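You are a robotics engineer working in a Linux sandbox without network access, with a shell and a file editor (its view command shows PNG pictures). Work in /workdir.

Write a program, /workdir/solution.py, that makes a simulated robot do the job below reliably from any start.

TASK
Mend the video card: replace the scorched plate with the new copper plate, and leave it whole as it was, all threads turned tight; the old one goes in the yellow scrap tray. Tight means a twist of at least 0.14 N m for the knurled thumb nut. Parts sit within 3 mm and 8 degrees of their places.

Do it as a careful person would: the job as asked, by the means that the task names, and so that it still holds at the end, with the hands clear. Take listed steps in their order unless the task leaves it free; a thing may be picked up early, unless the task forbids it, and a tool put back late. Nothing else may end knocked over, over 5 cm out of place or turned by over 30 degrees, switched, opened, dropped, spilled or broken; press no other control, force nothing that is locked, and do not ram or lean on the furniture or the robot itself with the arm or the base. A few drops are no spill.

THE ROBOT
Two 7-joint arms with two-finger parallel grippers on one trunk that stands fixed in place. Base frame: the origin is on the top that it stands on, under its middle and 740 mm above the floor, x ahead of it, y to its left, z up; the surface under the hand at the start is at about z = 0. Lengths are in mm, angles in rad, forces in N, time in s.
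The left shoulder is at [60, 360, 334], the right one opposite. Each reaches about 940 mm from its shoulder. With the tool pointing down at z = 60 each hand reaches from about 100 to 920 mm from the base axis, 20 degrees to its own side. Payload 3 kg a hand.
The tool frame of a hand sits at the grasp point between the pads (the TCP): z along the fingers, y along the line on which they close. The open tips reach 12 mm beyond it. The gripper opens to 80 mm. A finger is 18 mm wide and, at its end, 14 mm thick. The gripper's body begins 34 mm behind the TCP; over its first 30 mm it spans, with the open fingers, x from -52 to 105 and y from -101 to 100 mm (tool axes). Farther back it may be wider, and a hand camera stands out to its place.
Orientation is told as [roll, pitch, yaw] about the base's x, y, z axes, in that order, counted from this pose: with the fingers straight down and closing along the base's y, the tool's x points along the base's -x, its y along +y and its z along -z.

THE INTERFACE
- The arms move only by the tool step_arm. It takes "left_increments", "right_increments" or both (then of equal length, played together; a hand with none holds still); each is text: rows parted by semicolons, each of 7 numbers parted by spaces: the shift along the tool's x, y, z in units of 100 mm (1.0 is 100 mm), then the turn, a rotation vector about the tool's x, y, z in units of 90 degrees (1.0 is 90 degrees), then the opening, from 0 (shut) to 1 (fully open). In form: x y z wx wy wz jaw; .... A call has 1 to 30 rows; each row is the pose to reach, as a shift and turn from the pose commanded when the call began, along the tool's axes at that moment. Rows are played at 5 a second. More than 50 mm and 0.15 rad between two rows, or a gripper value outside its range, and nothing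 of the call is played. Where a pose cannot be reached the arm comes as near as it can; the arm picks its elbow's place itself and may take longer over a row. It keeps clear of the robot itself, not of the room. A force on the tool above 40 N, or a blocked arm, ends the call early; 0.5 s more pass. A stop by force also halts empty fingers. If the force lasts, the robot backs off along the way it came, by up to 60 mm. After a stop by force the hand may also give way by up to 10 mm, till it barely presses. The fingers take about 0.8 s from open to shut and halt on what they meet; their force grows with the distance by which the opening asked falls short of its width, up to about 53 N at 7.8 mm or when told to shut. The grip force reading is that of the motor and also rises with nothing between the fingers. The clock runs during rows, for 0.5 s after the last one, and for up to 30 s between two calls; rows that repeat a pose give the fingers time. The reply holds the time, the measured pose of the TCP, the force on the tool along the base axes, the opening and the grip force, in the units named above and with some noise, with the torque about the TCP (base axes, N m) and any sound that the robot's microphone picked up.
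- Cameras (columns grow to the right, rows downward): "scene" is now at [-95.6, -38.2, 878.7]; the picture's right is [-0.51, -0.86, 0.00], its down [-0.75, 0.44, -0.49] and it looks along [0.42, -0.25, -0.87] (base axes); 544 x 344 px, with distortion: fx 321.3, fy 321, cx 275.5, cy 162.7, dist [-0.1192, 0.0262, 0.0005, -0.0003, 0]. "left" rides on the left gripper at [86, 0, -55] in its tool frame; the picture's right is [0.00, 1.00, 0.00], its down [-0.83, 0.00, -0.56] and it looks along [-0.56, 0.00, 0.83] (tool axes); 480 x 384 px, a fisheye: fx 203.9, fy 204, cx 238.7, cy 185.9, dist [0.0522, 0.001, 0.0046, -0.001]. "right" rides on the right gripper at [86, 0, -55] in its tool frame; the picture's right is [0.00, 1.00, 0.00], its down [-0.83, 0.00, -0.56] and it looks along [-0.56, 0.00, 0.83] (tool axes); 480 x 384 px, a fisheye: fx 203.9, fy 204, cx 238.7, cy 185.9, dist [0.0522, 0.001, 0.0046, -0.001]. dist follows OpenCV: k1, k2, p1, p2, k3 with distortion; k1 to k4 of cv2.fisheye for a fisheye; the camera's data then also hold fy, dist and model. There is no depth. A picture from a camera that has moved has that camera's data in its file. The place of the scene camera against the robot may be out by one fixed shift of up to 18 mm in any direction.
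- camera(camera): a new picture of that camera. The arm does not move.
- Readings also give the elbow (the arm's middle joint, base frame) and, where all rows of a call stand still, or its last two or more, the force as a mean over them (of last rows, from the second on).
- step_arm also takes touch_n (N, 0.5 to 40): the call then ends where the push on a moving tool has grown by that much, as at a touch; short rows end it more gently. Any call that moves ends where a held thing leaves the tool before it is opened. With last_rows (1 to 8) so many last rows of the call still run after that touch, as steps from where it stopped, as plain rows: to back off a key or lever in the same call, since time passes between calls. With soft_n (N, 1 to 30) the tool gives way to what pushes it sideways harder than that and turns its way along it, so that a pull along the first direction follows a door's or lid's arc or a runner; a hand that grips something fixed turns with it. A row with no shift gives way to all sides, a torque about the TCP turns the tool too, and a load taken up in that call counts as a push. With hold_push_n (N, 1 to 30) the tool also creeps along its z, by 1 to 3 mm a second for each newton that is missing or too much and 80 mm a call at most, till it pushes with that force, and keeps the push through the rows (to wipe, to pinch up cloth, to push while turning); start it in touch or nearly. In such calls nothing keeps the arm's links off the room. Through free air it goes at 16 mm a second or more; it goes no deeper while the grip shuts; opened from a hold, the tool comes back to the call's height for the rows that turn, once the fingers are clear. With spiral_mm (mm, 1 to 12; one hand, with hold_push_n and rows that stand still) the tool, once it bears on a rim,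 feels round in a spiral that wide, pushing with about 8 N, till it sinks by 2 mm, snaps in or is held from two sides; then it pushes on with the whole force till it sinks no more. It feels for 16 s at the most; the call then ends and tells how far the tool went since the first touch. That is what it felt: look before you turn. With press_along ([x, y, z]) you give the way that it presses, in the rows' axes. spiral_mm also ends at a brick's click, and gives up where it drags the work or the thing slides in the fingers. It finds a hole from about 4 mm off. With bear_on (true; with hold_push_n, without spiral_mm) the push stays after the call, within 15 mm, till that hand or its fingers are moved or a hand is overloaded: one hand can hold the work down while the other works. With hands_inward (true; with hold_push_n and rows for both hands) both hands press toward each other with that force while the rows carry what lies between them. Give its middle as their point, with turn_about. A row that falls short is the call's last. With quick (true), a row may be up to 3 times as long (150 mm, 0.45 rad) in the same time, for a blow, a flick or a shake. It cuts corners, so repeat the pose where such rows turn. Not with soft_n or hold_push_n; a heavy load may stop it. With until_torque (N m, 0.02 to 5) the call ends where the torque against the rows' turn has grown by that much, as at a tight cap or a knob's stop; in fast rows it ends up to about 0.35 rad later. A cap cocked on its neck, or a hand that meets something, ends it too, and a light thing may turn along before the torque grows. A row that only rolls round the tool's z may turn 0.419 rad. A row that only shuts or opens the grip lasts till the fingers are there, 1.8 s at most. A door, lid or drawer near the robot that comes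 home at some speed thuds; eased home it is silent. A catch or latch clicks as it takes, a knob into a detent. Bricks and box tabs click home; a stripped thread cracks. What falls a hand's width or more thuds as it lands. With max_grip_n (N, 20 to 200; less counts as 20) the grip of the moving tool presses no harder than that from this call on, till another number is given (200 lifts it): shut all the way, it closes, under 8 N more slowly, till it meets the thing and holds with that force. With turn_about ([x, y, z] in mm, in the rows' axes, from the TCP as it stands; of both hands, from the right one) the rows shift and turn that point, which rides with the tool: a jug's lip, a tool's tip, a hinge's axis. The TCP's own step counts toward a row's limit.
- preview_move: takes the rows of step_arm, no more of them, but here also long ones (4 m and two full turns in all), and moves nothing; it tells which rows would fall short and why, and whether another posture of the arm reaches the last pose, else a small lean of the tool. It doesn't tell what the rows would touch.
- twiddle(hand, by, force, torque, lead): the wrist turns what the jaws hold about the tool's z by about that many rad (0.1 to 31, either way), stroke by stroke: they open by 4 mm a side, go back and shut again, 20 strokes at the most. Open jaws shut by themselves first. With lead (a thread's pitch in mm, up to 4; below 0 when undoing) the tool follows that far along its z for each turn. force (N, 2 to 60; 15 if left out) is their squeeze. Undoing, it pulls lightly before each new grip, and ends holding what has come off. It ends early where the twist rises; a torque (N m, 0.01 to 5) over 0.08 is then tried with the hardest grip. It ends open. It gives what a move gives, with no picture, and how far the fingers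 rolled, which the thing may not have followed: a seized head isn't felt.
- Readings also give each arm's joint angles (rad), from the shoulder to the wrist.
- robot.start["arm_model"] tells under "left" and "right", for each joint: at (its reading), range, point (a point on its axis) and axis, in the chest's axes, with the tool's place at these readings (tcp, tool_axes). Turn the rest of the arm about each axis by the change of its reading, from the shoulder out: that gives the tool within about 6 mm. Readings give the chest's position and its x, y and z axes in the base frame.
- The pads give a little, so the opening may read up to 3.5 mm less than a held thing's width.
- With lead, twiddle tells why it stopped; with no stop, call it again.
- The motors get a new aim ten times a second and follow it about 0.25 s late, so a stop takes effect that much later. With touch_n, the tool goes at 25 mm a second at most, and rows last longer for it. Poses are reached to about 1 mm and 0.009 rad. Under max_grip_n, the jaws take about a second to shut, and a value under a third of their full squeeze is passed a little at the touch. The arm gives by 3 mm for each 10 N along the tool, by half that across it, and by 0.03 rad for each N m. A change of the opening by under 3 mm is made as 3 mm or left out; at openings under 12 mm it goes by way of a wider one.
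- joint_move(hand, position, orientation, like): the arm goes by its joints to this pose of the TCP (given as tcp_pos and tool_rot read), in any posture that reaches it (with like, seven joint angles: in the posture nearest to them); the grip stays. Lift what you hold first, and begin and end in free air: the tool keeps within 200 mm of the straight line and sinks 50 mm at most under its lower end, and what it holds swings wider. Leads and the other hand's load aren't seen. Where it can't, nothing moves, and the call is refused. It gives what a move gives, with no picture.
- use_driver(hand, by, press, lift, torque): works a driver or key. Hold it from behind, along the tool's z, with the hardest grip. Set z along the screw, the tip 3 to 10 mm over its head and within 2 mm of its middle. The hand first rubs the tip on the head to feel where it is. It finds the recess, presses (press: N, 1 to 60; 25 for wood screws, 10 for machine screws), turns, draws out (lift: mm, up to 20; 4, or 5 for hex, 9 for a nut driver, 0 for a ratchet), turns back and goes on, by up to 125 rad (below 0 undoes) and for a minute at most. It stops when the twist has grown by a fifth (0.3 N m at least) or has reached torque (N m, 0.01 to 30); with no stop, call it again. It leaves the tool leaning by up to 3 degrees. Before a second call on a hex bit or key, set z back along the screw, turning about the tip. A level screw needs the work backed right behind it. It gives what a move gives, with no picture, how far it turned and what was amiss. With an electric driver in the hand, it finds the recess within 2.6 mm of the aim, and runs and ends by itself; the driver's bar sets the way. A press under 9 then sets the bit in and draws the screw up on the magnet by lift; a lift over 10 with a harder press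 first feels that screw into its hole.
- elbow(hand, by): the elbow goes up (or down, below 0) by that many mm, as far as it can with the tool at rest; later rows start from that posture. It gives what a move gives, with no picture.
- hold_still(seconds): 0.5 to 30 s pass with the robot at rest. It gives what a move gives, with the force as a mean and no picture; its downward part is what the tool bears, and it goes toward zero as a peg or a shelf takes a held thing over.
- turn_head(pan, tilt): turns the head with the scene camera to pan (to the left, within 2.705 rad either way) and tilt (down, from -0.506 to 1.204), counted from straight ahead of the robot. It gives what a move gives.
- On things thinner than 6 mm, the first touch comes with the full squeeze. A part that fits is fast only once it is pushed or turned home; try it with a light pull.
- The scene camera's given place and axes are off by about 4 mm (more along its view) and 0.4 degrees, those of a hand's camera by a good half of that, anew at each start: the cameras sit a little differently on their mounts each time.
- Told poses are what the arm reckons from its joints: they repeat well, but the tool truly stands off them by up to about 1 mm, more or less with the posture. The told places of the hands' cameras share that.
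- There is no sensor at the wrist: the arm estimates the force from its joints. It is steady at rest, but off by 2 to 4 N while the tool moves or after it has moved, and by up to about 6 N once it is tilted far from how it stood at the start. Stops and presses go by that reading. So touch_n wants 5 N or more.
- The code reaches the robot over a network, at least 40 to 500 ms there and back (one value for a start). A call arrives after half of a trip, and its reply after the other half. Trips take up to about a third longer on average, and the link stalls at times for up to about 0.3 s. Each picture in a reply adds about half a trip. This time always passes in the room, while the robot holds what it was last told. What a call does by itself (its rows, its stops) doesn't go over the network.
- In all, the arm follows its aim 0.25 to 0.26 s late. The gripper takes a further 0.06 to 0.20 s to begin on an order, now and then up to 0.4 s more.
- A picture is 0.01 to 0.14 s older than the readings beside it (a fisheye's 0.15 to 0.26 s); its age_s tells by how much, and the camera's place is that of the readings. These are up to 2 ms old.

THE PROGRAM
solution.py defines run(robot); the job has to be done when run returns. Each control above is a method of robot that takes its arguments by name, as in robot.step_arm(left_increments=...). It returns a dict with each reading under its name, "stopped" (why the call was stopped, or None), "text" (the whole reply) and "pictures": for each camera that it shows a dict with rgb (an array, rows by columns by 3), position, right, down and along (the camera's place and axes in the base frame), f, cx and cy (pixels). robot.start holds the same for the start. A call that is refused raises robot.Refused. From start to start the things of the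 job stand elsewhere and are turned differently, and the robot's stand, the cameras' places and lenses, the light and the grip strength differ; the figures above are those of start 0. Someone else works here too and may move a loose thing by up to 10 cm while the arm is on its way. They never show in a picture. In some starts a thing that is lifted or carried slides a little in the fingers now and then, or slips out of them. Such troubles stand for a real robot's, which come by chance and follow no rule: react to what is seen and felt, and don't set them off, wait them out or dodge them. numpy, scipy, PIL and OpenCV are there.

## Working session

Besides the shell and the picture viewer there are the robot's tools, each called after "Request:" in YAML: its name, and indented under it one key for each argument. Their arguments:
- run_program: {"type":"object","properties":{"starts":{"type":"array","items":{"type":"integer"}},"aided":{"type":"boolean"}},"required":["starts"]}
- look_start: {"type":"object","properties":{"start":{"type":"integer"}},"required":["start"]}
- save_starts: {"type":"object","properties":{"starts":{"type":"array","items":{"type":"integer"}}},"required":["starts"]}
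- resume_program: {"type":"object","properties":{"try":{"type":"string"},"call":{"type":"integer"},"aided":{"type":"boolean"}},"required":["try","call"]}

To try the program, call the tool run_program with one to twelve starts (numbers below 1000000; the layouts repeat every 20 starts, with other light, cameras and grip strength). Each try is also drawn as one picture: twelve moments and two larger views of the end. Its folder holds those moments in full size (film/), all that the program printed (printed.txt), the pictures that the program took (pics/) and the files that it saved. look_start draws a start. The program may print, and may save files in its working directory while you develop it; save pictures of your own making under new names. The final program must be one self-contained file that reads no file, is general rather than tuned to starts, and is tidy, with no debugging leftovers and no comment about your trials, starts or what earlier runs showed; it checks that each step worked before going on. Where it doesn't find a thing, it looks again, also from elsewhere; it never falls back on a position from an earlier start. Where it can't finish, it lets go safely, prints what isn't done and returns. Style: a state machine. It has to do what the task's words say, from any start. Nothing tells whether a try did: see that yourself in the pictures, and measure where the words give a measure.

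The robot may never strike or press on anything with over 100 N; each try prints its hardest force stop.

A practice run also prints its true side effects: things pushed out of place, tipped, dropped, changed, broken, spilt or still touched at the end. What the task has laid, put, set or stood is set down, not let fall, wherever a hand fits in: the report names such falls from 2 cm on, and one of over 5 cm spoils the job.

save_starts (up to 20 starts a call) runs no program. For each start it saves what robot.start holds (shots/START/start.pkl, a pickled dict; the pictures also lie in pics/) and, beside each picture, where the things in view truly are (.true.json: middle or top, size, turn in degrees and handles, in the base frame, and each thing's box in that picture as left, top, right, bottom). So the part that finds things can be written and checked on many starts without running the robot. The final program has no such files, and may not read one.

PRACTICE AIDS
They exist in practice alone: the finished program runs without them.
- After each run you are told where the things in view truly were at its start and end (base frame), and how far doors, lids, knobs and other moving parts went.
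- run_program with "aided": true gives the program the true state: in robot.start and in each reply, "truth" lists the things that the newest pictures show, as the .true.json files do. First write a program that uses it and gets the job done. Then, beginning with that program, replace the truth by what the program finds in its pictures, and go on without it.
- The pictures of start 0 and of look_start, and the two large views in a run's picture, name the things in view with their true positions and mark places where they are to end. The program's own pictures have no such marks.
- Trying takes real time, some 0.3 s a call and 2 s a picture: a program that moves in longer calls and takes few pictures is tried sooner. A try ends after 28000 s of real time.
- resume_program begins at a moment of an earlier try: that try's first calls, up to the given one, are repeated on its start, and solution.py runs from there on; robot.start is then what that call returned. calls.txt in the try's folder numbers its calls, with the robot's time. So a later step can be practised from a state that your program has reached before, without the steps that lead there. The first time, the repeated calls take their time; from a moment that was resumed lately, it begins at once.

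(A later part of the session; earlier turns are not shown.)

```bash
cd /workdir && for s in 0 15 16 18; do echo "#### $s"; grep -E "^(NUT|PREV|AT|ROLLED|BACK|NOWAY|   model)" runs/017_start$s/trace.txt | cut -c1-520; done
```

```text
#### 0
NUT [ 245.78 -366.76   76.  ] r 185.90423175849912 yaw 2.93025933761642 [-1.39  0.18  1.47  2.75  2.7  -0.42  0.69]
PREV over and down 115,110..70 right hand would fall short: row 2, 3, 4, 5, 6, 7, 8, 9, 10 (row 2: the arm would meet the robot's body; short by 4.0 mm and 0.0 rad; another posture of the arm reaches the last pose)
   model [-1000.   -10.   -15.   -36.   -30.    -6.     3.    10.    17.    21.] hand [46. 46. 46. 46. 46. 46. 46. 46. 46. 46.]
AT [-0.83  0.16  1.08  2.92  2.37 -0.2   1.21]
PREV up 73,78.. right hand would fall short: row 5, 6, 7, 8, 9, 10, 11, 12, 13, 14, 15 (row 5: the arm would meet the robot's body; short by 4.0 mm and 0.0 rad; another posture of the arm reaches the last pose)
   model [ 10.   2.  -4. -10. -15. -18. -18. -14. -10.  -8.  -6.  -5.  -4.  -3.  -2.] hand [46. 46. 46. 46. 46. 46. 46. 46. 46. 46. 46. 46. 46. 46. 46.]
PREV roll 1 x0.1 right hand would fall short: row 10, 11, 12, 13, 14, 15, 16, 17, 18, 19, 20, 21, 22, 23, 24, 25, 26, 27, 28, 29, 30 (row 10: the arm would meet the robot's body; short by 0.0 mm and 0.14 rad; no clear posture reaches the last pose from here; it does with the tool turned by [0.017, 0.262, 0.0] rad about the base axes)
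   model [  16.   17.   18.   19.   20.   20.   14.    8.    2.   -2.   -6.   -9.  -14.  -27.  -41.  -55.  -68.  -82.  -96. -110. -123. -137. -151. -164. -178. -192. -206. -219. -233. -247.] hand [ 46.  46.  41.  34.  27.  20.  14.   8.   2.  -2.  -6.  -9. -11. -11. -10.  -9.  -6.  -2.   3.   8.  14.  21.  13.   6.  -1.  -7. -11. -15. -17. -17.]
PREV roll -1 x0.1 right hand would fall short: row 12, 13, 14, 15, 16, 17, 18, 19, 20, 21, 22, 23, 24, 25, 26, 27, 28, 29, 30 (row 12: the arm would meet the robot's body; short by 0.0 mm and 0.087 rad; no clear posture reaches the last pose from here; it does with the tool turned by [-0.105, 0.244, 0.0] rad about the base axes)
   model [ 13.  12.  11.   9.   8.   7.   5.   4.   2.   1.  -1.  -2.  -4.  -6.  -8. -10. -11. -12. -14. -15. -16. -17. -17. -18. -18. -18. -18. -19. -19. -19.] hand [ 46.  46.  46.  46.  46.  44.  37.  30.  23.  17.  11.   5.  -0.  -4.  -8. -10. -11. -11. -10.  -7.  -4.   0.   5.  11.  17.  17.   9.   2.  -4.  -9.]
ROLLED [-0.72  0.15  0.95  2.91  2.45 -0.19  1.47] [-0.81  0.16  1.07  2.92  2.37 -0.2   1.22]
BACK [-0.79  0.16  1.05  2.92  2.37 -0.2   1.23]
ROLLED [-0.87  0.16  1.16  2.94  2.29 -0.2   0.98] [-0.8   0.15  1.06  2.92  2.38 -0.2   1.21]
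BACK [-0.79  0.15  1.04  2.92  2.38 -0.2   1.21]
NUT [ 245.6  -194.76   76.  ] r 248.4963862159078 yaw -1.5697406623835797 [-0.46  0.25  1.37  2.7   2.56 -0.46 -0.14]
PREV over and down 115,110..70 every row is in reach
   model [16. 18. 21. 23. 26. 28. 31. 34. 36. 39.] hand [75. 75. 75. 74. 70. 67. 64. 61. 58. 56.]
AT [-0.01  0.31  0.97  2.74  2.25 -0.34  0.22]
PREV up 73,78.. every row is in reach
   model [37. 34. 32. 29. 27. 24. 22. 19. 17. 14. 12.  9.  7.  4.  1.] hand [57. 60. 63. 66. 69. 72. 75. 75. 75. 75. 75. 75. 75. 75. 75.]
PREV roll 1 x0.1 right hand would fall short: row 27, 28, 29, 30 (row 27: joint 5, 7 at its end (1 is at the shoulder); short by 2.0 mm and 0.14 rad; another posture of the arm reaches the last pose)
   model [ 41.  42.  43.  44.  45.  46.  46.  47.  47.  48.  48.  46.  40.  35.  29.  24.  19.  13.   8.   2.  -3.  -8. -14. -19. -24. -30. -35. -40. -46. -51.] hand [ 60.  65.  71.  78.  84.  91.  98. 101. 105. 106. 106. 106. 101.  94.  87.  81.  75.  69.  64.  60.  56.  53.  49.  45.  43.  42.  42.  43.  45.  49.]
PREV roll -1 x0.1 every row is in reach
   model [ 39.  38.  36.  35.  33.  31.  29.  27.  24.  22.  19.  16.  12.   9.   6.   2.  -1.  -5.  -8. -11. -14. -17. -20. -22. -25. -27. -29. -32. -34. -35.] hand [50. 47. 44. 42. 42. 43. 44. 47. 51. 55. 58. 62. 67. 67. 60. 53. 48. 43. 40. 38. 38. 39. 42. 46. 48. 51. 56. 61. 68. 62.]
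ROLLED [ 0.07  0.29  0.87  2.72  2.35 -0.32  0.47] [-0.02  0.31  0.97  2.75  2.26 -0.34  0.22]
BACK [-0.02  0.31  0.98  2.75  2.25 -0.34  0.22]
ROLLED [-0.1   0.34  1.07  2.77  2.15 -0.36 -0.02] [-0.02  0.31  0.98  2.75  2.25 -0.34  0.22]
BACK [-0.02  0.31  0.98  2.75  2.25 -0.34  0.23]
#### 15
NUT [ 84.27 -63.19  76.  ] r 297.7980275246805 yaw 2.284714309189013 [-0.74 -0.32  2.07  2.54 -2.55 -0.52  1.68]
PREV over and down 115,110..70 every row is in reach
   model [ 3.  5.  7.  9. 11. 14. 16. 15. 11.  8.] hand [44. 39. 35. 31. 27. 23. 19. 15. 11.  8.]
AT [-0.95 -0.42  2.25  2.57 -2.29 -0.43  1.4 ]
PREV up 73,78.. every row is in reach
   model [ 10.  13.  14.  12.  10.   7.   5.   3.   1.  -1.  -3.  -5.  -7.  -9. -11.] hand [10. 13. 17. 21. 25. 29. 33. 38. 42. 46. 47. 47. 48. 49. 50.]
PREV roll 1 x0.1 right hand would fall short: row 11, 12, 13, 14, 15, 16, 17, 18, 19, 20, 21, 22, 23, 24, 25, 26, 27, 28, 29, 30 (row 11: the arm would meet the robot's body; short by 0.0 mm and 0.105 rad; no clear posture reaches the last pose from here; it does with the tool turned by [-0.017, 0.262, 0.0] rad about the base axes)
   model [   7.    7.    7.    7.    1.   -6.  -13.  -19.  -24.  -27.  -36.  -52.  -68.  -85. -102. -119. -136. -154. -172. -190. -209. -227. -246. -264. -283. -302. -321. -341. -360. -379.] hand [  7.   7.   7.   7.   1.  -6. -13. -19. -24. -27. -28. -28. -30. -29. -28. -28. -27. -24. -19. -13. -12. -12. -10. -15. -20. -23. -30. -35. -36. -34.]
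PREV roll -1 x0.1 right hand would fall short: row 15, 16, 17, 18, 19, 20, 21, 22, 23, 24, 25, 26, 27, 28, 29, 30 (row 15: the arm would meet the robot's body; short by 0.0 mm and 0.07 rad; another posture of the arm reaches the last pose)
   model [  6.   4.   1.  -1.  -3.  -6.  -7.  -9. -11. -12. -12. -17. -22. -26. -28. -28. -28. -30. -29. -28. -28. -25. -21. -26. -31. -37. -42. -48. -53. -59.] hand [  6.   4.   1.  -1.  -3.  -6.  -7.  -9. -11. -12. -12. -17. -22. -26. -28. -28. -28. -30. -29. -28. -28. -25. -21. -15.  -9.  -5.  -5. -13. -19. -21.]
ROLLED [-0.89 -0.45  2.18  2.59 -2.2  -0.46  1.66] [-0.97 -0.42  2.27  2.57 -2.3  -0.43  1.4 ]
BACK [-0.95 -0.42  2.24  2.57 -2.27 -0.43  1.38]
ROLLED [-1.05 -0.39  2.36  2.55 -2.39 -0.41  1.14] [-0.97 -0.42  2.26  2.57 -2.29 -0.43  1.4 ]
BACK [-0.95 -0.43  2.24  2.58 -2.27 -0.44  1.37]
NOWAY the arm found no way
#### 16
NUT [156.26 -64.69  76.  ] r 310.603189839827 yaw 2.07545919554628 [ 0.43  0.33  0.98  2.5   2.58 -0.52 -3.34]
PREV over and down 115,110..70 every row is in reach
   model [ 1.  3.  5.  7.  9. 11. 13. 16. 18. 20.] hand [66. 62. 59. 56. 53. 50. 47. 45. 42. 40.]
AT [ 0.6   0.43  0.84  2.52  2.33 -0.44 -3.06]
PREV up 73,78.. every row is in reach
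   model [ 16.  13.  11.   9.   7.   5.   3.   1.  -1.  -3.  -5.  -7.  -9. -11. -13.] hand [42. 44. 46. 49. 52. 55. 58. 61. 65. 68. 72. 76. 79. 83. 85.]
PREV roll 1 x0.1 every row is in reach
   model [ 19.  20.  20.  14.   8.   3.  -1.  -5.  -6.  -6.  -4.  -1.   3.   7.  12.  10.   5.  -1.  -6. -12. -17. -23. -29. -34. -40. -45. -51. -56. -62. -67.] hand [33. 27. 20. 14.  8.  3. -1. -5. -6. -6. -4. -1.  3.  7. 12. 17. 23. 29. 27. 20. 13.  6.  1. -3. -5. -4. -2.  1.  4.  9.]
PREV roll -1 x0.1 right hand would fall short: row 10, 11, 12, 13, 14, 15, 16, 17, 18, 19, 20, 21, 22, 23, 24, 25, 26, 27, 28, 29, 30 (row 10: joint 6, 7 at its end (1 is at the shoulder); short by 1.0 mm and 0.087 rad; another posture of the arm reaches the last pose)
   model [  16.   15.   13.   11.    9.    7.    5.   -9.  -25.  -40.  -56.  -72.  -88. -105. -122. -138. -156. -173. -191. -209. -227. -245. -263. -282. -301. -320. -338. -358. -377. -396.] hand [43. 47. 50. 53. 55. 55. 55. 55. 53. 49. 45. 38. 32. 25. 19. 14.  9.  4.  1. -2. -5. -6. -5. -3.  1.  6. 11. 18. 24. 27.]
ROLLED [ 0.66  0.42  0.76  2.5   2.41 -0.43 -2.79] [ 0.59  0.44  0.86  2.52  2.31 -0.45 -3.04]
BACK [ 0.57  0.45  0.88  2.53  2.29 -0.46 -3.03]
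ROLLED [ 0.51  0.48  0.94  2.54  2.21 -0.48 -3.31] [ 0.59  0.44  0.85  2.52  2.31 -0.45 -3.05]
BACK [ 0.57  0.45  0.87  2.53  2.29 -0.46 -3.03]
NOWAY the arm found no way
#### 18
NUT [ 246.14 -415.12   76.  ] r 194.13094687959338 yaw 2.6317375955626368 [-1.69  0.22  1.54  2.76  2.6  -0.43  0.86]
PREV over and down 115,110..70 every row is in reach
   model [ -6.  -9. -10.  -9.  -6.  -1.   5.  11.  17.  20.] hand [54. 54. 54. 54. 54. 54. 54. 54. 54. 54.]
AT [-1.09  0.18  1.08  2.9   2.33 -0.22  1.29]
PREV up 73,78.. every row is in reach
   model [ 18.  11.   5.  -0.  -5.  -8. -10.  -9.  -7.  -5.  -3.  -2.  -1.   0.   2.] hand [54. 54. 54. 54. 54. 54. 54. 54. 54. 54. 54. 54. 54. 54. 54.]
PREV roll 1 x0.1 right hand would fall short: row 11, 12, 13, 14, 15, 16, 17, 18, 19, 20, 21, 22, 23, 24, 25, 26, 27, 28, 29, 30 (row 11: the arm would meet the robot's body; short by 0.0 mm and 0.122 rad; no clear posture reaches the last pose from here; it does with the tool turned by [-0.105, 0.244, 0.0] rad about the base axes)
   model [  19.   20.   21.   23.   24.   25.   19.   13.    8.    4.   -1.  -15.  -28.  -42.  -55.  -69.  -82.  -96. -109. -123. -137. -150. -164. -177. -191. -205. -218. -232. -245. -259.] hand [54. 50. 45. 38. 31. 25. 19. 13.  8.  4.  1. -2. -3. -3. -2.  1.  4.  8. 13. 19. 25. 25. 17. 10.  4. -1. -5. -8. -9. -8.]
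PREV roll -1 x0.1 right hand would fall short: row 14, 15, 16, 17, 18, 19, 20, 21, 22, 23, 24, 25, 26, 27, 28, 29, 30 (row 14: the arm would meet the robot's body; short by 0.0 mm and 0.087 rad; no clear posture reaches the last pose from here; it does with the tool turned by [-0.209, 0.157, 0.0] rad about the base axes)
   model [ 17.  15.  14.  13.  11.  10.   8.   7.   5.   4.   2.   1.  -1.  -3.  -4.  -6.  -7.  -8.  -9. -10. -11. -11. -11. -12. -12. -12. -12. -12. -12. -12.] hand [54. 54. 54. 54. 54. 54. 48. 41. 34. 27. 21. 15. 10.  6.  2. -1. -2. -3. -2. -0.  2.  6. 11. 16. 22. 28. 21. 13.  7.  1.]
ROLLED [-1.    0.17  0.97  2.88  2.43 -0.21  1.52] [-1.07  0.18  1.07  2.91  2.33 -0.21  1.3 ]
BACK [-1.07  0.18  1.06  2.9   2.34 -0.22  1.29]
ROLLED [-1.14  0.19  1.16  2.92  2.25 -0.22  1.05] [-1.06  0.18  1.05  2.9   2.34 -0.21  1.28]
BACK [-1.05  0.18  1.05  2.9   2.35 -0.21  1.28]
NUT [ 245.7  -243.12   76.  ] r 219.42352531318156 yaw -1.5682624044373592 [-0.8   0.21  1.58  2.78  2.59 -0.42 -0.28]
PREV over and down 115,110..70 every row is in reach
   model [17. 18. 20. 22. 25. 29. 33. 35. 34. 32.] hand [38. 38. 38. 38. 38. 38. 38. 38. 36. 32.]
AT [-0.21  0.24  1.04  2.84  2.25 -0.27  0.12]
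PREV up 73,78.. every row is in reach
   model [33. 34. 34. 30. 26. 23. 21. 19. 18. 16. 15. 15. 11.  7.  3.] hand [34. 38. 38. 38. 38. 38. 38. 38. 38. 38. 38. 38. 38. 38. 38.]
PREV roll 1 x0.1 right hand would fall short: row 28, 29, 30 (row 28: joint 5, 7 at its end (1 is at the shoulder); short by 1.0 mm and 0.087 rad; another posture of the arm reaches the last pose)
   model [ 32.  34.  35.  36.  37.  38.  39.  40.  41.  38.  35.  34.  33.  33.  33.  27.  22.  17.  12.   7.   1.  -4.  -9. -14. -19. -24. -29. -34. -39. -45.] hand [33. 37. 41. 46. 52. 54. 49. 44. 41. 38. 35. 34. 33. 33. 34. 35. 38. 41. 44. 39. 34. 30. 27. 24. 23. 22. 23. 25. 28. 29.]
PREV roll -1 x0.1 every row is in reach
   model [ 30.  28.  26.  24.  23.  23.  21.  20.  18.  17.  16.  15.  13.  12.  11.  11.  10.   9.   7.   3.   0.  -3.  -5.  -8. -10. -12. -14. -16. -18. -20.] hand [30. 29. 26. 24. 23. 23. 23. 25. 28. 32. 37. 42. 41. 35. 31. 28. 26. 24. 20. 18. 16. 17. 18. 22. 26. 31. 38. 43. 39. 35.]
ROLLED [-0.13  0.23  0.95  2.82  2.35 -0.26  0.36] [-0.22  0.25  1.05  2.84  2.25 -0.27  0.11]
BACK [-0.22  0.24  1.05  2.85  2.24 -0.27  0.12]
ROLLED [-0.3   0.27  1.15  2.87  2.14 -0.29 -0.11] [-0.23  0.25  1.05  2.84  2.25 -0.28  0.12]
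BACK [-0.21  0.24  1.05  2.85  2.24 -0.27  0.13]
```

```bash
cd /workdir && grep -n "no way" -B14 runs/017_start18/trace.txt | cut -c1-220 | head -70
```

```text
18-   #17 picture 2 
19-   #18 t25 r joint_move  [335.4, -163.4, 420.3] [-0.442, -0.049, 1.663] F [0.4, 1.9, 0.2] Mz -0.08 w 80.2 ([-0.318, -1.372, 0.717, 2.707, 0.81, 1.271, -1.696], 'dev 0.02') 
20-   #19 t26 r joint_move  [300.4, -238.0, 372.3] [-0.168, 0.156, 2.339] F [1.4, 0.4, -1.0] Mz 0.08 w 80.2 ([-0.367, -1.436, 0.637, 2.826, 0.682, 1.47, -2.531], 'dev 0.04') 
21-   #20 t28 r joint_move  [248.4, -296.7, 324.1] [0.0, 0.003, 3.052] F [1.6, 0.0, 0.2] Mz -0.08 w 80.2 ([-0.26, -1.426, 0.463, 2.969, 0.457, 1.578, -3.236], 'dev 0.10') 
22-   #21 t29 r joint_move  [243.8, -282.6, 335.5] [0.082, -0.021, 3.004] F [1.4, 2.6, -0.7] Mz -0.2 w 80.2 ([-0.276, -1.415, 0.545, 2.901, 0.454, 1.642, -3.161], 'dev 0.03') 
23-   #22 t30 r joint_move  [249.1, -296.5, 324.7] [0.0, -0.002, 3.053] F [1.1, 2.3, -1.2] Mz 0.0 w 80.2 ([-0.267, -1.417, 0.466, 2.962, 0.459, 1.58, -3.239], 'dev 0.09') 
24-  calibrated [ 246.13 -329.21   52.      0.      0.     90.27] [ 0.94  0.72 -2.7  -2.32 -0.25 -0.43]
25-  fit TRAY 2 [ 364.63 -616.65   24.      0.      0.      0.05] q0.61 moved [-3.49 -2.11 -0.    0.    0.    0.05]
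26-  fit TRAY 2 [ 359.09 -561.85   24.     -0.      0.     17.96] q0.23 moved [  9.36 -21.85  -0.    -0.     0.    -4.38]
27-  fit NEW_PLATE 2 [ 180.18 -531.32   19.      0.     -0.     -8.87] q0.89 moved [ 0.72 -2.11 -0.    0.   -0.   -8.87]
28-  leaflet [ 455.23 -317.3    -0.      0.      0.    -77.12]
29-  ease right -2.2 0.2s
30-  ease left -22.9 0.1s
31-  plans 6 0.1s [-1.27  0.17  1.55  2.74  2.72 -0.43  0.75] slack 20.4
32:PRINT find the card, the tray and the copper plate: the arm found no way
--
50-   #38 t77 r joint_move  [269.1, -259.8, 368.4] [0.038, -0.143, 0.225] F [1.5, 2.7, 1.3] Mz -0.05 w 80.2 ([-0.202, -1.395, 0.438, 2.876, 0.513, 1.51, -0.318], 'dev 0.02') 
51-   #39 t79 r joint_move  [242.6, -265.1, 325.5] [0.003, -0.005, -0.997] F [2.6, 3.2, -1.1] Mz 0.13 w 80.2 ([-0.225, -1.452, 0.546, 2.941, 0.541, 1.618, 0.874], 'dev 0.01') 
52-   #40 t80 r rows3  [242.6, -265.1, 325.5] [0.003, -0.005, -0.995] F [2.6, 3.3, -1.1] Mz 0.12 w 80.2  
53-   #41 picture 7 
54-  calibrated [ 246.37 -329.06   52.      0.     -0.     90.15] [ 0.57  1.87 -3.64 -1.44  1.45  0.89]
55-  fit TRAY 4 [ 370.14 -616.99   24.      0.      0.      0.11] q0.60 moved [ 1.77 -2.6  -0.    0.    0.    0.11]
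56-  fit TRAY 4 [ 367.71 -565.74   24.      0.      0.      4.27] q0.19 moved [ -0.65 -29.35  -0.     0.     0.     4.27]
57-  fit TRAY 4 [ 300.18 -618.07   24.      0.     -0.     91.64] q0.14 moved [-28.29  -9.05  -0.     0.    -0.    17.15]
58-  fit NEW_PLATE 4 [ 180.48 -531.5    19.      0.     -0.     -8.98] q1.00 moved [ 0.78 -2.45 -0.    0.   -0.   -8.98]
59-  fit NEW_PLATE 4 [ 649.53 -319.56   19.     -0.      0.     77.16] q0.10 moved [ 0.89  7.35  0.   -0.    0.    2.67]
60-  leaflet [ 455.5  -317.59   -0.      0.      0.    -77.24]
61-  ease right -2.2 0.3s
62-  ease left -22.9 0.1s
63-  plans 6 0.1s [-1.27  0.17  1.54  2.74  2.72 -0.43 -1.49] slack 19.5
64:PRINT find the card, the tray and the copper plate: the arm found no way
```

```bash
cd /workdir && sed -n '1,17p;32,49p;64,125p' runs/017_start18/trace.txt | sed 's/F \[[^]]*\] Mz [^ ]* w [^ ]* *(\[/([/' | cut -c1-200
```

```text
== SURVEY 0 right t0
   #1 t1 l rows1  [553.7, -82.7, 344.8] [0.0, 0.0, 0.002] F [-0.1, 0.0, -2.6] Mz -0.01 w 80.2  
   #2 picture 0 
   #3 t3 l joint_move  [643.1, 151.7, 367.6] [0.038, 0.073, 0.082] ([0.278, 0.25, 0.077, 1.634, -0.024, 1.342, 0.44], 'dev 0.01') 
   #4 t5 l joint_move  [633.3, 381.8, 389.6] [0.032, 0.162, 0.162] ([-0.059, 0.15, 0.028, 1.698, -0.016, 1.457, 0.131], 'dev 0.03') 
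   #5 t7 l joint_move  [538.6, 577.3, 410.6] [-0.032, 0.241, 0.237] ([-0.271, 0.049, -0.154, 1.768, -0.005, 1.569, -0.183], 'dev 0.20') 
   #6 t9 l joint_move  [387.3, 705.8, 429.3] [-0.15, 0.294, 0.3] ([-0.833, -0.049, 0.023, 1.833, -0.007, 1.686, -0.487], 'dev 0.00') 
   #7 t11 l joint_move  [214.7, 756.8, 446.9] [-0.302, 0.281, 0.356] ([-1.208, -0.148, 0.009, 1.897, 0.002, 1.801, -0.801], 'dev 0.01') 
  plans 3 0.0s [-0.38 -1.48  0.54  2.95  0.54  1.65  0.71] slack 9.2
   #8 t13 r joint_move  [381.1, -396.8, 397.1] [0.047, -0.007, -0.282] ([-0.367, -0.78, 0.182, 2.587, 0.18, 1.323, 0.002], 'dev 0.01') 
   #9 t14 r joint_move  [305.4, -324.1, 376.5] [0.034, 0.01, -0.604] ([-0.342, -1.126, 0.337, 2.772, 0.34, 1.477, 0.379], 'dev 0.03') 
   #10 t15 r joint_move  [248.2, -295.8, 324.9] [0.0, -0.004, -0.997] ([-0.354, -1.471, 0.525, 2.955, 0.522, 1.63, 0.735], 'dev 0.03') 
   #12 t17 r rows3  [248.4, -296.0, 324.9] [0.0, -0.002, -0.995] F [1.0, 1.2, 1.4] Mz 0.04 w 80.2  
   #13 picture 1 
   #14 t19 r joint_move  [267.5, -330.1, 381.3] [-0.106, -0.066, 0.112] ([-0.515, -1.445, 0.469, 2.831, 0.408, 1.614, -0.489], 'dev 0.02') 
   #15 t21 r joint_move  [248.6, -295.8, 324.6] [0.0, 0.0, 0.36] ([-0.302, -1.44, 0.49, 2.96, 0.487, 1.6, -0.576], 'dev 0.05') 
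   #16 t22 r rows3  [248.6, -296.2, 324.5] [0.001, 0.0, 0.356] F [1.9, 1.7, 0.5] Mz 0.05 w 80.2  
PRINT find the card, the tray and the copper plate: the arm found no way
== RECOVER 0 right t30
== SURVEY 0 right t30
   #23 t61 r rows2  [248.9, -296.3, 345.1] [0.056, -0.127, 3.049] F [0.8, 3.1, -1.1] Mz -0.17 w 80.2  
   #24 picture 3 
   #25 t63 l joint_move  [214.6, 756.9, 446.9] [-0.302, 0.281, 0.356] ([-1.208, -0.148, 0.007, 1.897, 0.002, 1.801, -0.801], 'dev 0.01') 
  plans 3 0.0s [-0.27 -1.47  0.57  2.94  0.57  1.64 -3.21] slack 12.1
   #26 t64 r joint_move  [242.3, -265.2, 324.8] [0.005, -0.002, 3.051] ([-0.232, -1.447, 0.552, 2.939, 0.543, 1.623, -3.176], 'dev 0.04') 
   #28 t66 r rows3  [242.2, -265.4, 325.2] [0.0, 0.001, 3.051] F [0.9, 2.3, 0.8] Mz 0.02 w 80.2  
   #29 picture 4 
   #30 t67 r joint_move  [269.3, -259.6, 369.6] [-0.094, 0.107, 2.918] ([-0.152, -1.365, 0.408, 2.875, 0.475, 1.489, -2.972], 'dev 0.04') 
   #31 t69 r joint_move  [242.9, -265.0, 325.6] [-0.002, 0.0, 1.7] ([-0.258, -1.464, 0.562, 2.937, 0.56, 1.635, -1.848], 'dev 0.03') 
   #32 t70 r rows3  [242.7, -265.3, 325.6] [-0.002, -0.002, 1.703] F [1.3, 1.9, 0.0] Mz 0.03 w 80.2  
   #33 picture 5 
   #34 t72 r joint_move  [270.0, -259.9, 370.7] [-0.126, -0.07, 1.585] ([-0.25, -1.401, 0.457, 2.864, 0.538, 1.536, -1.707], 'dev 0.04') 
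   #35 t74 r joint_move  [242.0, -265.0, 325.3] [-0.004, -0.004, 0.353] ([-0.218, -1.45, 0.543, 2.943, 0.538, 1.616, -0.469], 'dev 0.01') 
   #36 t76 r rows3  [242.0, -265.0, 325.2] [-0.004, -0.004, 0.353] F [1.5, 1.9, -0.1] Mz 0.13 w 80.2  
   #37 picture 6 
PRINT find the card, the tray and the copper plate: the arm found no way
== RECOVER 0 right t80
== SURVEY 0 right t80
   #42 t112 r rows1  [241.7, -265.4, 344.9] [-0.105, 0.009, -0.995] F [0.7, 0.4, 0.4] Mz -0.18 w 80.2  
   #43 picture 8 
   #44 t113 l joint_move  [214.5, 756.8, 446.9] [-0.302, 0.281, 0.356] ([-1.208, -0.148, 0.007, 1.897, 0.002, 1.801, -0.801], 'dev 0.01') 
  plans 3 0.0s [-0.47 -0.88  0.86  2.59  0.66  1.29  1.95] slack 17.0
   #45 t114 r joint_move  [312.7, -227.7, 340.8] [-0.049, -0.058, -1.501] ([-0.351, -1.091, 0.691, 2.714, 0.545, 1.475, 1.429], 'dev 0.02') 
   #46 t116 r joint_move  [380.0, -178.9, 324.8] [-0.002, 0.0, -1.995] ([-0.545, -0.939, 0.911, 2.578, 0.716, 1.335, 1.899], 'dev 0.07') 
   #48 t117 r rows3  [379.8, -179.0, 324.9] [0.0, 0.002, -1.993] F [2.3, 2.4, 0.4] Mz 0.06 w 80.2  
   #49 picture 9 
   #50 t120 r joint_move  [379.7, -179.2, 324.9] [0.004, 0.002, -0.639] ([-0.494, -0.895, 0.878, 2.587, 0.675, 1.299, 0.578], 'dev 0.05') 
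   #51 t121 r rows3  [379.8, -179.3, 325.0] [0.004, 0.0, -0.641] F [0.2, 1.8, 1.1] Mz 0.07 w 80.2  
   #52 picture 10 
   #53 t124 r joint_move  [379.8, -179.2, 324.7] [0.0, -0.002, 0.705] ([-0.489, -0.89, 0.874, 2.587, 0.668, 1.293, -0.759], 'dev 0.05') 
   #54 t125 r rows3  [379.8, -179.2, 324.6] [0.0, -0.002, 0.707] F [2.0, 2.1, -0.4] Mz -0.07 w 80.2  
   #55 picture 11 
   #56 t128 r joint_move  [380.0, -179.3, 324.8] [0.0, 0.0, 2.058] ([-0.475, -0.876, 0.866, 2.587, 0.656, 1.285, -2.101], 'dev 0.07') 
   #57 t129 r rows3  [379.9, -179.3, 324.8] [0.0, 0.0, 2.056] F [2.0, 2.6, 1.4] Mz 0.01 w 80.2  
   #58 picture 12 
  calibrated [ 246.07 -329.94   52.     -0.     -0.     90.26] [ 0.48  2.12 -5.05 -2.38  2.01  1.21]
  fit TRAY 4 [ 369.68 -618.9    24.      0.     -0.      0.55] q0.66 moved [  1.61 -12.29  -0.     0.    -0.     0.55]
  fit TRAY 4 [ 368.82 -565.11   24.     -0.      0.      1.03] q0.35 moved [  0.75 -36.5   -0.    -0.     0.     1.03]
  fit NEW_PLATE 4 [ 180.1  -533.75   19.      0.     -0.     -9.73] q0.86 moved [-2.63 -3.81 -0.    0.   -0.   -9.73]
  fit NEW_PLATE 4 [ 564.39 -377.88   19.      0.      0.     81.7 ] q0.07 moved [-1.83  1.06 -0.    0.    0.   14.67]
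  fit NEW_PLATE 4 [ 561.8  -288.81   19.      0.      0.     81.33] q0.06 moved [ 0.68  1.31 -0.    0.    0.   14.3 ]
  leaflet [ 456.29 -322.95    0.      0.     -0.    -77.13]
  ease right -2.2 0.2s
  ease left -22.9 0.1s
  plans 6 0.1s [-1.28  0.17  1.55  2.74  2.72 -0.43  0.75] slack 21.3
   #59 t141 r joint_move  [378.4, -146.7, 315.7] [-0.049, -0.023, 2.128] ([-0.368, -0.803, 0.862, 2.597, 0.67, 1.178, -2.08], 'dev 0.05') 
   #60 t142 r joint_move  [336.7, -119.2, 210.0] [0.103, 0.171, 2.316] ([-0.337, -0.681, 1.183, 2.693, 0.565, 0.942, -1.972], 'dev 0.01') 
   #61 t143 r joint_move  [261.0, -91.2, 128.5] [0.189, 0.279, 2.632] ([-0.278, -0.579, 1.506, 2.789, 0.508, 0.703, -1.899], 'dev 0.06') 
   #62 t145 r joint_move  [272.3, -29.7, 132.5] [-0.069, -0.085, 1.508] ([-0.367, -0.468, 1.567, 2.738, 1.004, 0.511, -1.197], 'dev 0.05') 
   #63 t147 r joint_move  [302.0, -10.2, 148.1] [0.277, -0.257, 0.274] ([-0.464, -0.297, 1.642, 2.7, 1.445, 0.253, -0.464], 'dev 0.01') 
   #64 t149 r joint_move  [317.9, -32.6, 154.9] [0.48, 0.138, -0.929] ([-0.522, -0.225, 1.688, 2.663, 1.948, 0.077, 0.255], 'dev 0.04') 
   #65 t150 r joint_move  [289.9, -68.2, 149.8] [0.082, 0.417, -2.224] ([-0.621, -0.079, 1.777, 2.615, 2.436, -0.164, 0.948], 'dev 0.05') 
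   #66 t152 r joint_move  [319.6, -205.1, 130.6] [0.065, 0.248, -2.686] ([-0.768, 0.002, 1.548, 2.686, 2.601, -0.278, 0.84], 'dev 0.18') 
   #67 t153 r joint_move  [284.0, -315.4, 119.0] [0.063, 0.044, -3.117] ([-1.211, 0.124, 1.651, 2.779, 2.621, -0.407, 0.899], 'dev 0.02') 
   #68 t154 r joint_move  [286.0, -329.4, 120.0] [-0.003, 0.0, 3.056] ([-1.286, 0.18, 1.564, 2.747, 2.704, -0.429, 0.764], 'dev 0.01') 
   #70 t156 r rows3  [285.9, -329.4, 120.0] [-0.002, 0.0, 3.058] F [-0.7, 0.7, 1.0] Mz -0.02 w 80.2  
   #71 picture 13 
   #72 t158 r joint_move  [285.8, -329.8, 119.7] [0.0, 0.001, -1.88] ([-1.293, 0.195, 1.583, 2.752, 2.662, -0.433, -0.531], 'dev 0.05') 
   #73 t160 r rows3  [285.7, -329.7, 119.7] [0.0, 0.001, -1.88] F [-0.4, 1.6, 0.7] Mz -0.03 w 80.2  
   #74 picture 14 
   #75 t162 r joint_move  [285.6, -329.4, 120.0] [0.002, 0.004, -0.526] ([-1.302, 0.216, 1.6, 2.758, 2.63, -0.443, -1.847], 'dev 0.09') 
   #76 t164 r rows3  [285.6, -329.5, 120.0] [0.002, 0.004, -0.527] F [2.1, 0.9, 1.1] Mz -0.01 w 80.2  
   #77 picture 15 
   #78 t166 r joint_move  [285.5, -329.5, 119.8] [0.002, 0.002, 0.824] ([-1.297, 0.232, 1.611, 2.763, 2.588, -0.45, -3.143], 'dev 0.14') 
   #79 t168 r rows3  [285.5, -329.5, 119.8] [0.002, 0.002, 0.822] F [1.4, 1.9, 0.8] Mz -0.07 w 80.2  
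   #80 picture 16 
  calibrated [ 245.92 -329.12   52.      0.     -0.    -89.85] [-0.02  2.12 -5.02 -2.66  2.47  2.86]
  plans 6 0.1s [-1.69  0.22  1.54  2.76  2.59 -0.43  0.87] slack 18.3
   #81 t171 r joint_move  [287.9, -363.8, 118.2] [0.004, 0.005, -0.669] ([-1.436, 0.258, 1.607, 2.77, 2.536, -0.456, -1.744], 'dev 0.06') 
   #82 t173 r joint_move  [284.4, -398.3, 116.4] [-0.005, 0.005, -2.157] ([-1.56, 0.237, 1.567, 2.765, 2.574, -0.44, -0.454], 'dev 0.02') 
   #83 t176 r joint_move  [275.6, -432.2, 115.5] [0.0, -0.004, 2.636] ([-1.686, 0.22, 1.539, 2.761, 2.597, -0.433, 0.862], 'dev 0.01') 
NUT [ 246.14 -415.12   76.  ] r 194.13094687959338 yaw 2.6317375955626368 [-1.69  0.22  1.54  2.76  2.6  -0.43  0.86]
   #85 t178 r rows3  [275.6, -432.2, 115.3] [0.0, -0.003, 2.632] F [2.5, 2.3, -0.9] Mz 0.02 w 38.4  
PREV over and down 115,110..70 every row is in reach
   model [ -6.  -9. -10.  -9.  -6.  -1.   5.  11.  17.  20.] hand [54. 54. 54. 54. 54. 54. 54. 54. 54. 54.]
   #86 t181 r rows14 {'touch_n': 8} [246.2, -415.6, 68.2] [0.0, -0.003, 2.632] F [-0.2, 1.1, 0.7] Mz -0.05 w 38.4  
AT [-1.09  0.18  1.08  2.9   2.33 -0.22  1.29]
```

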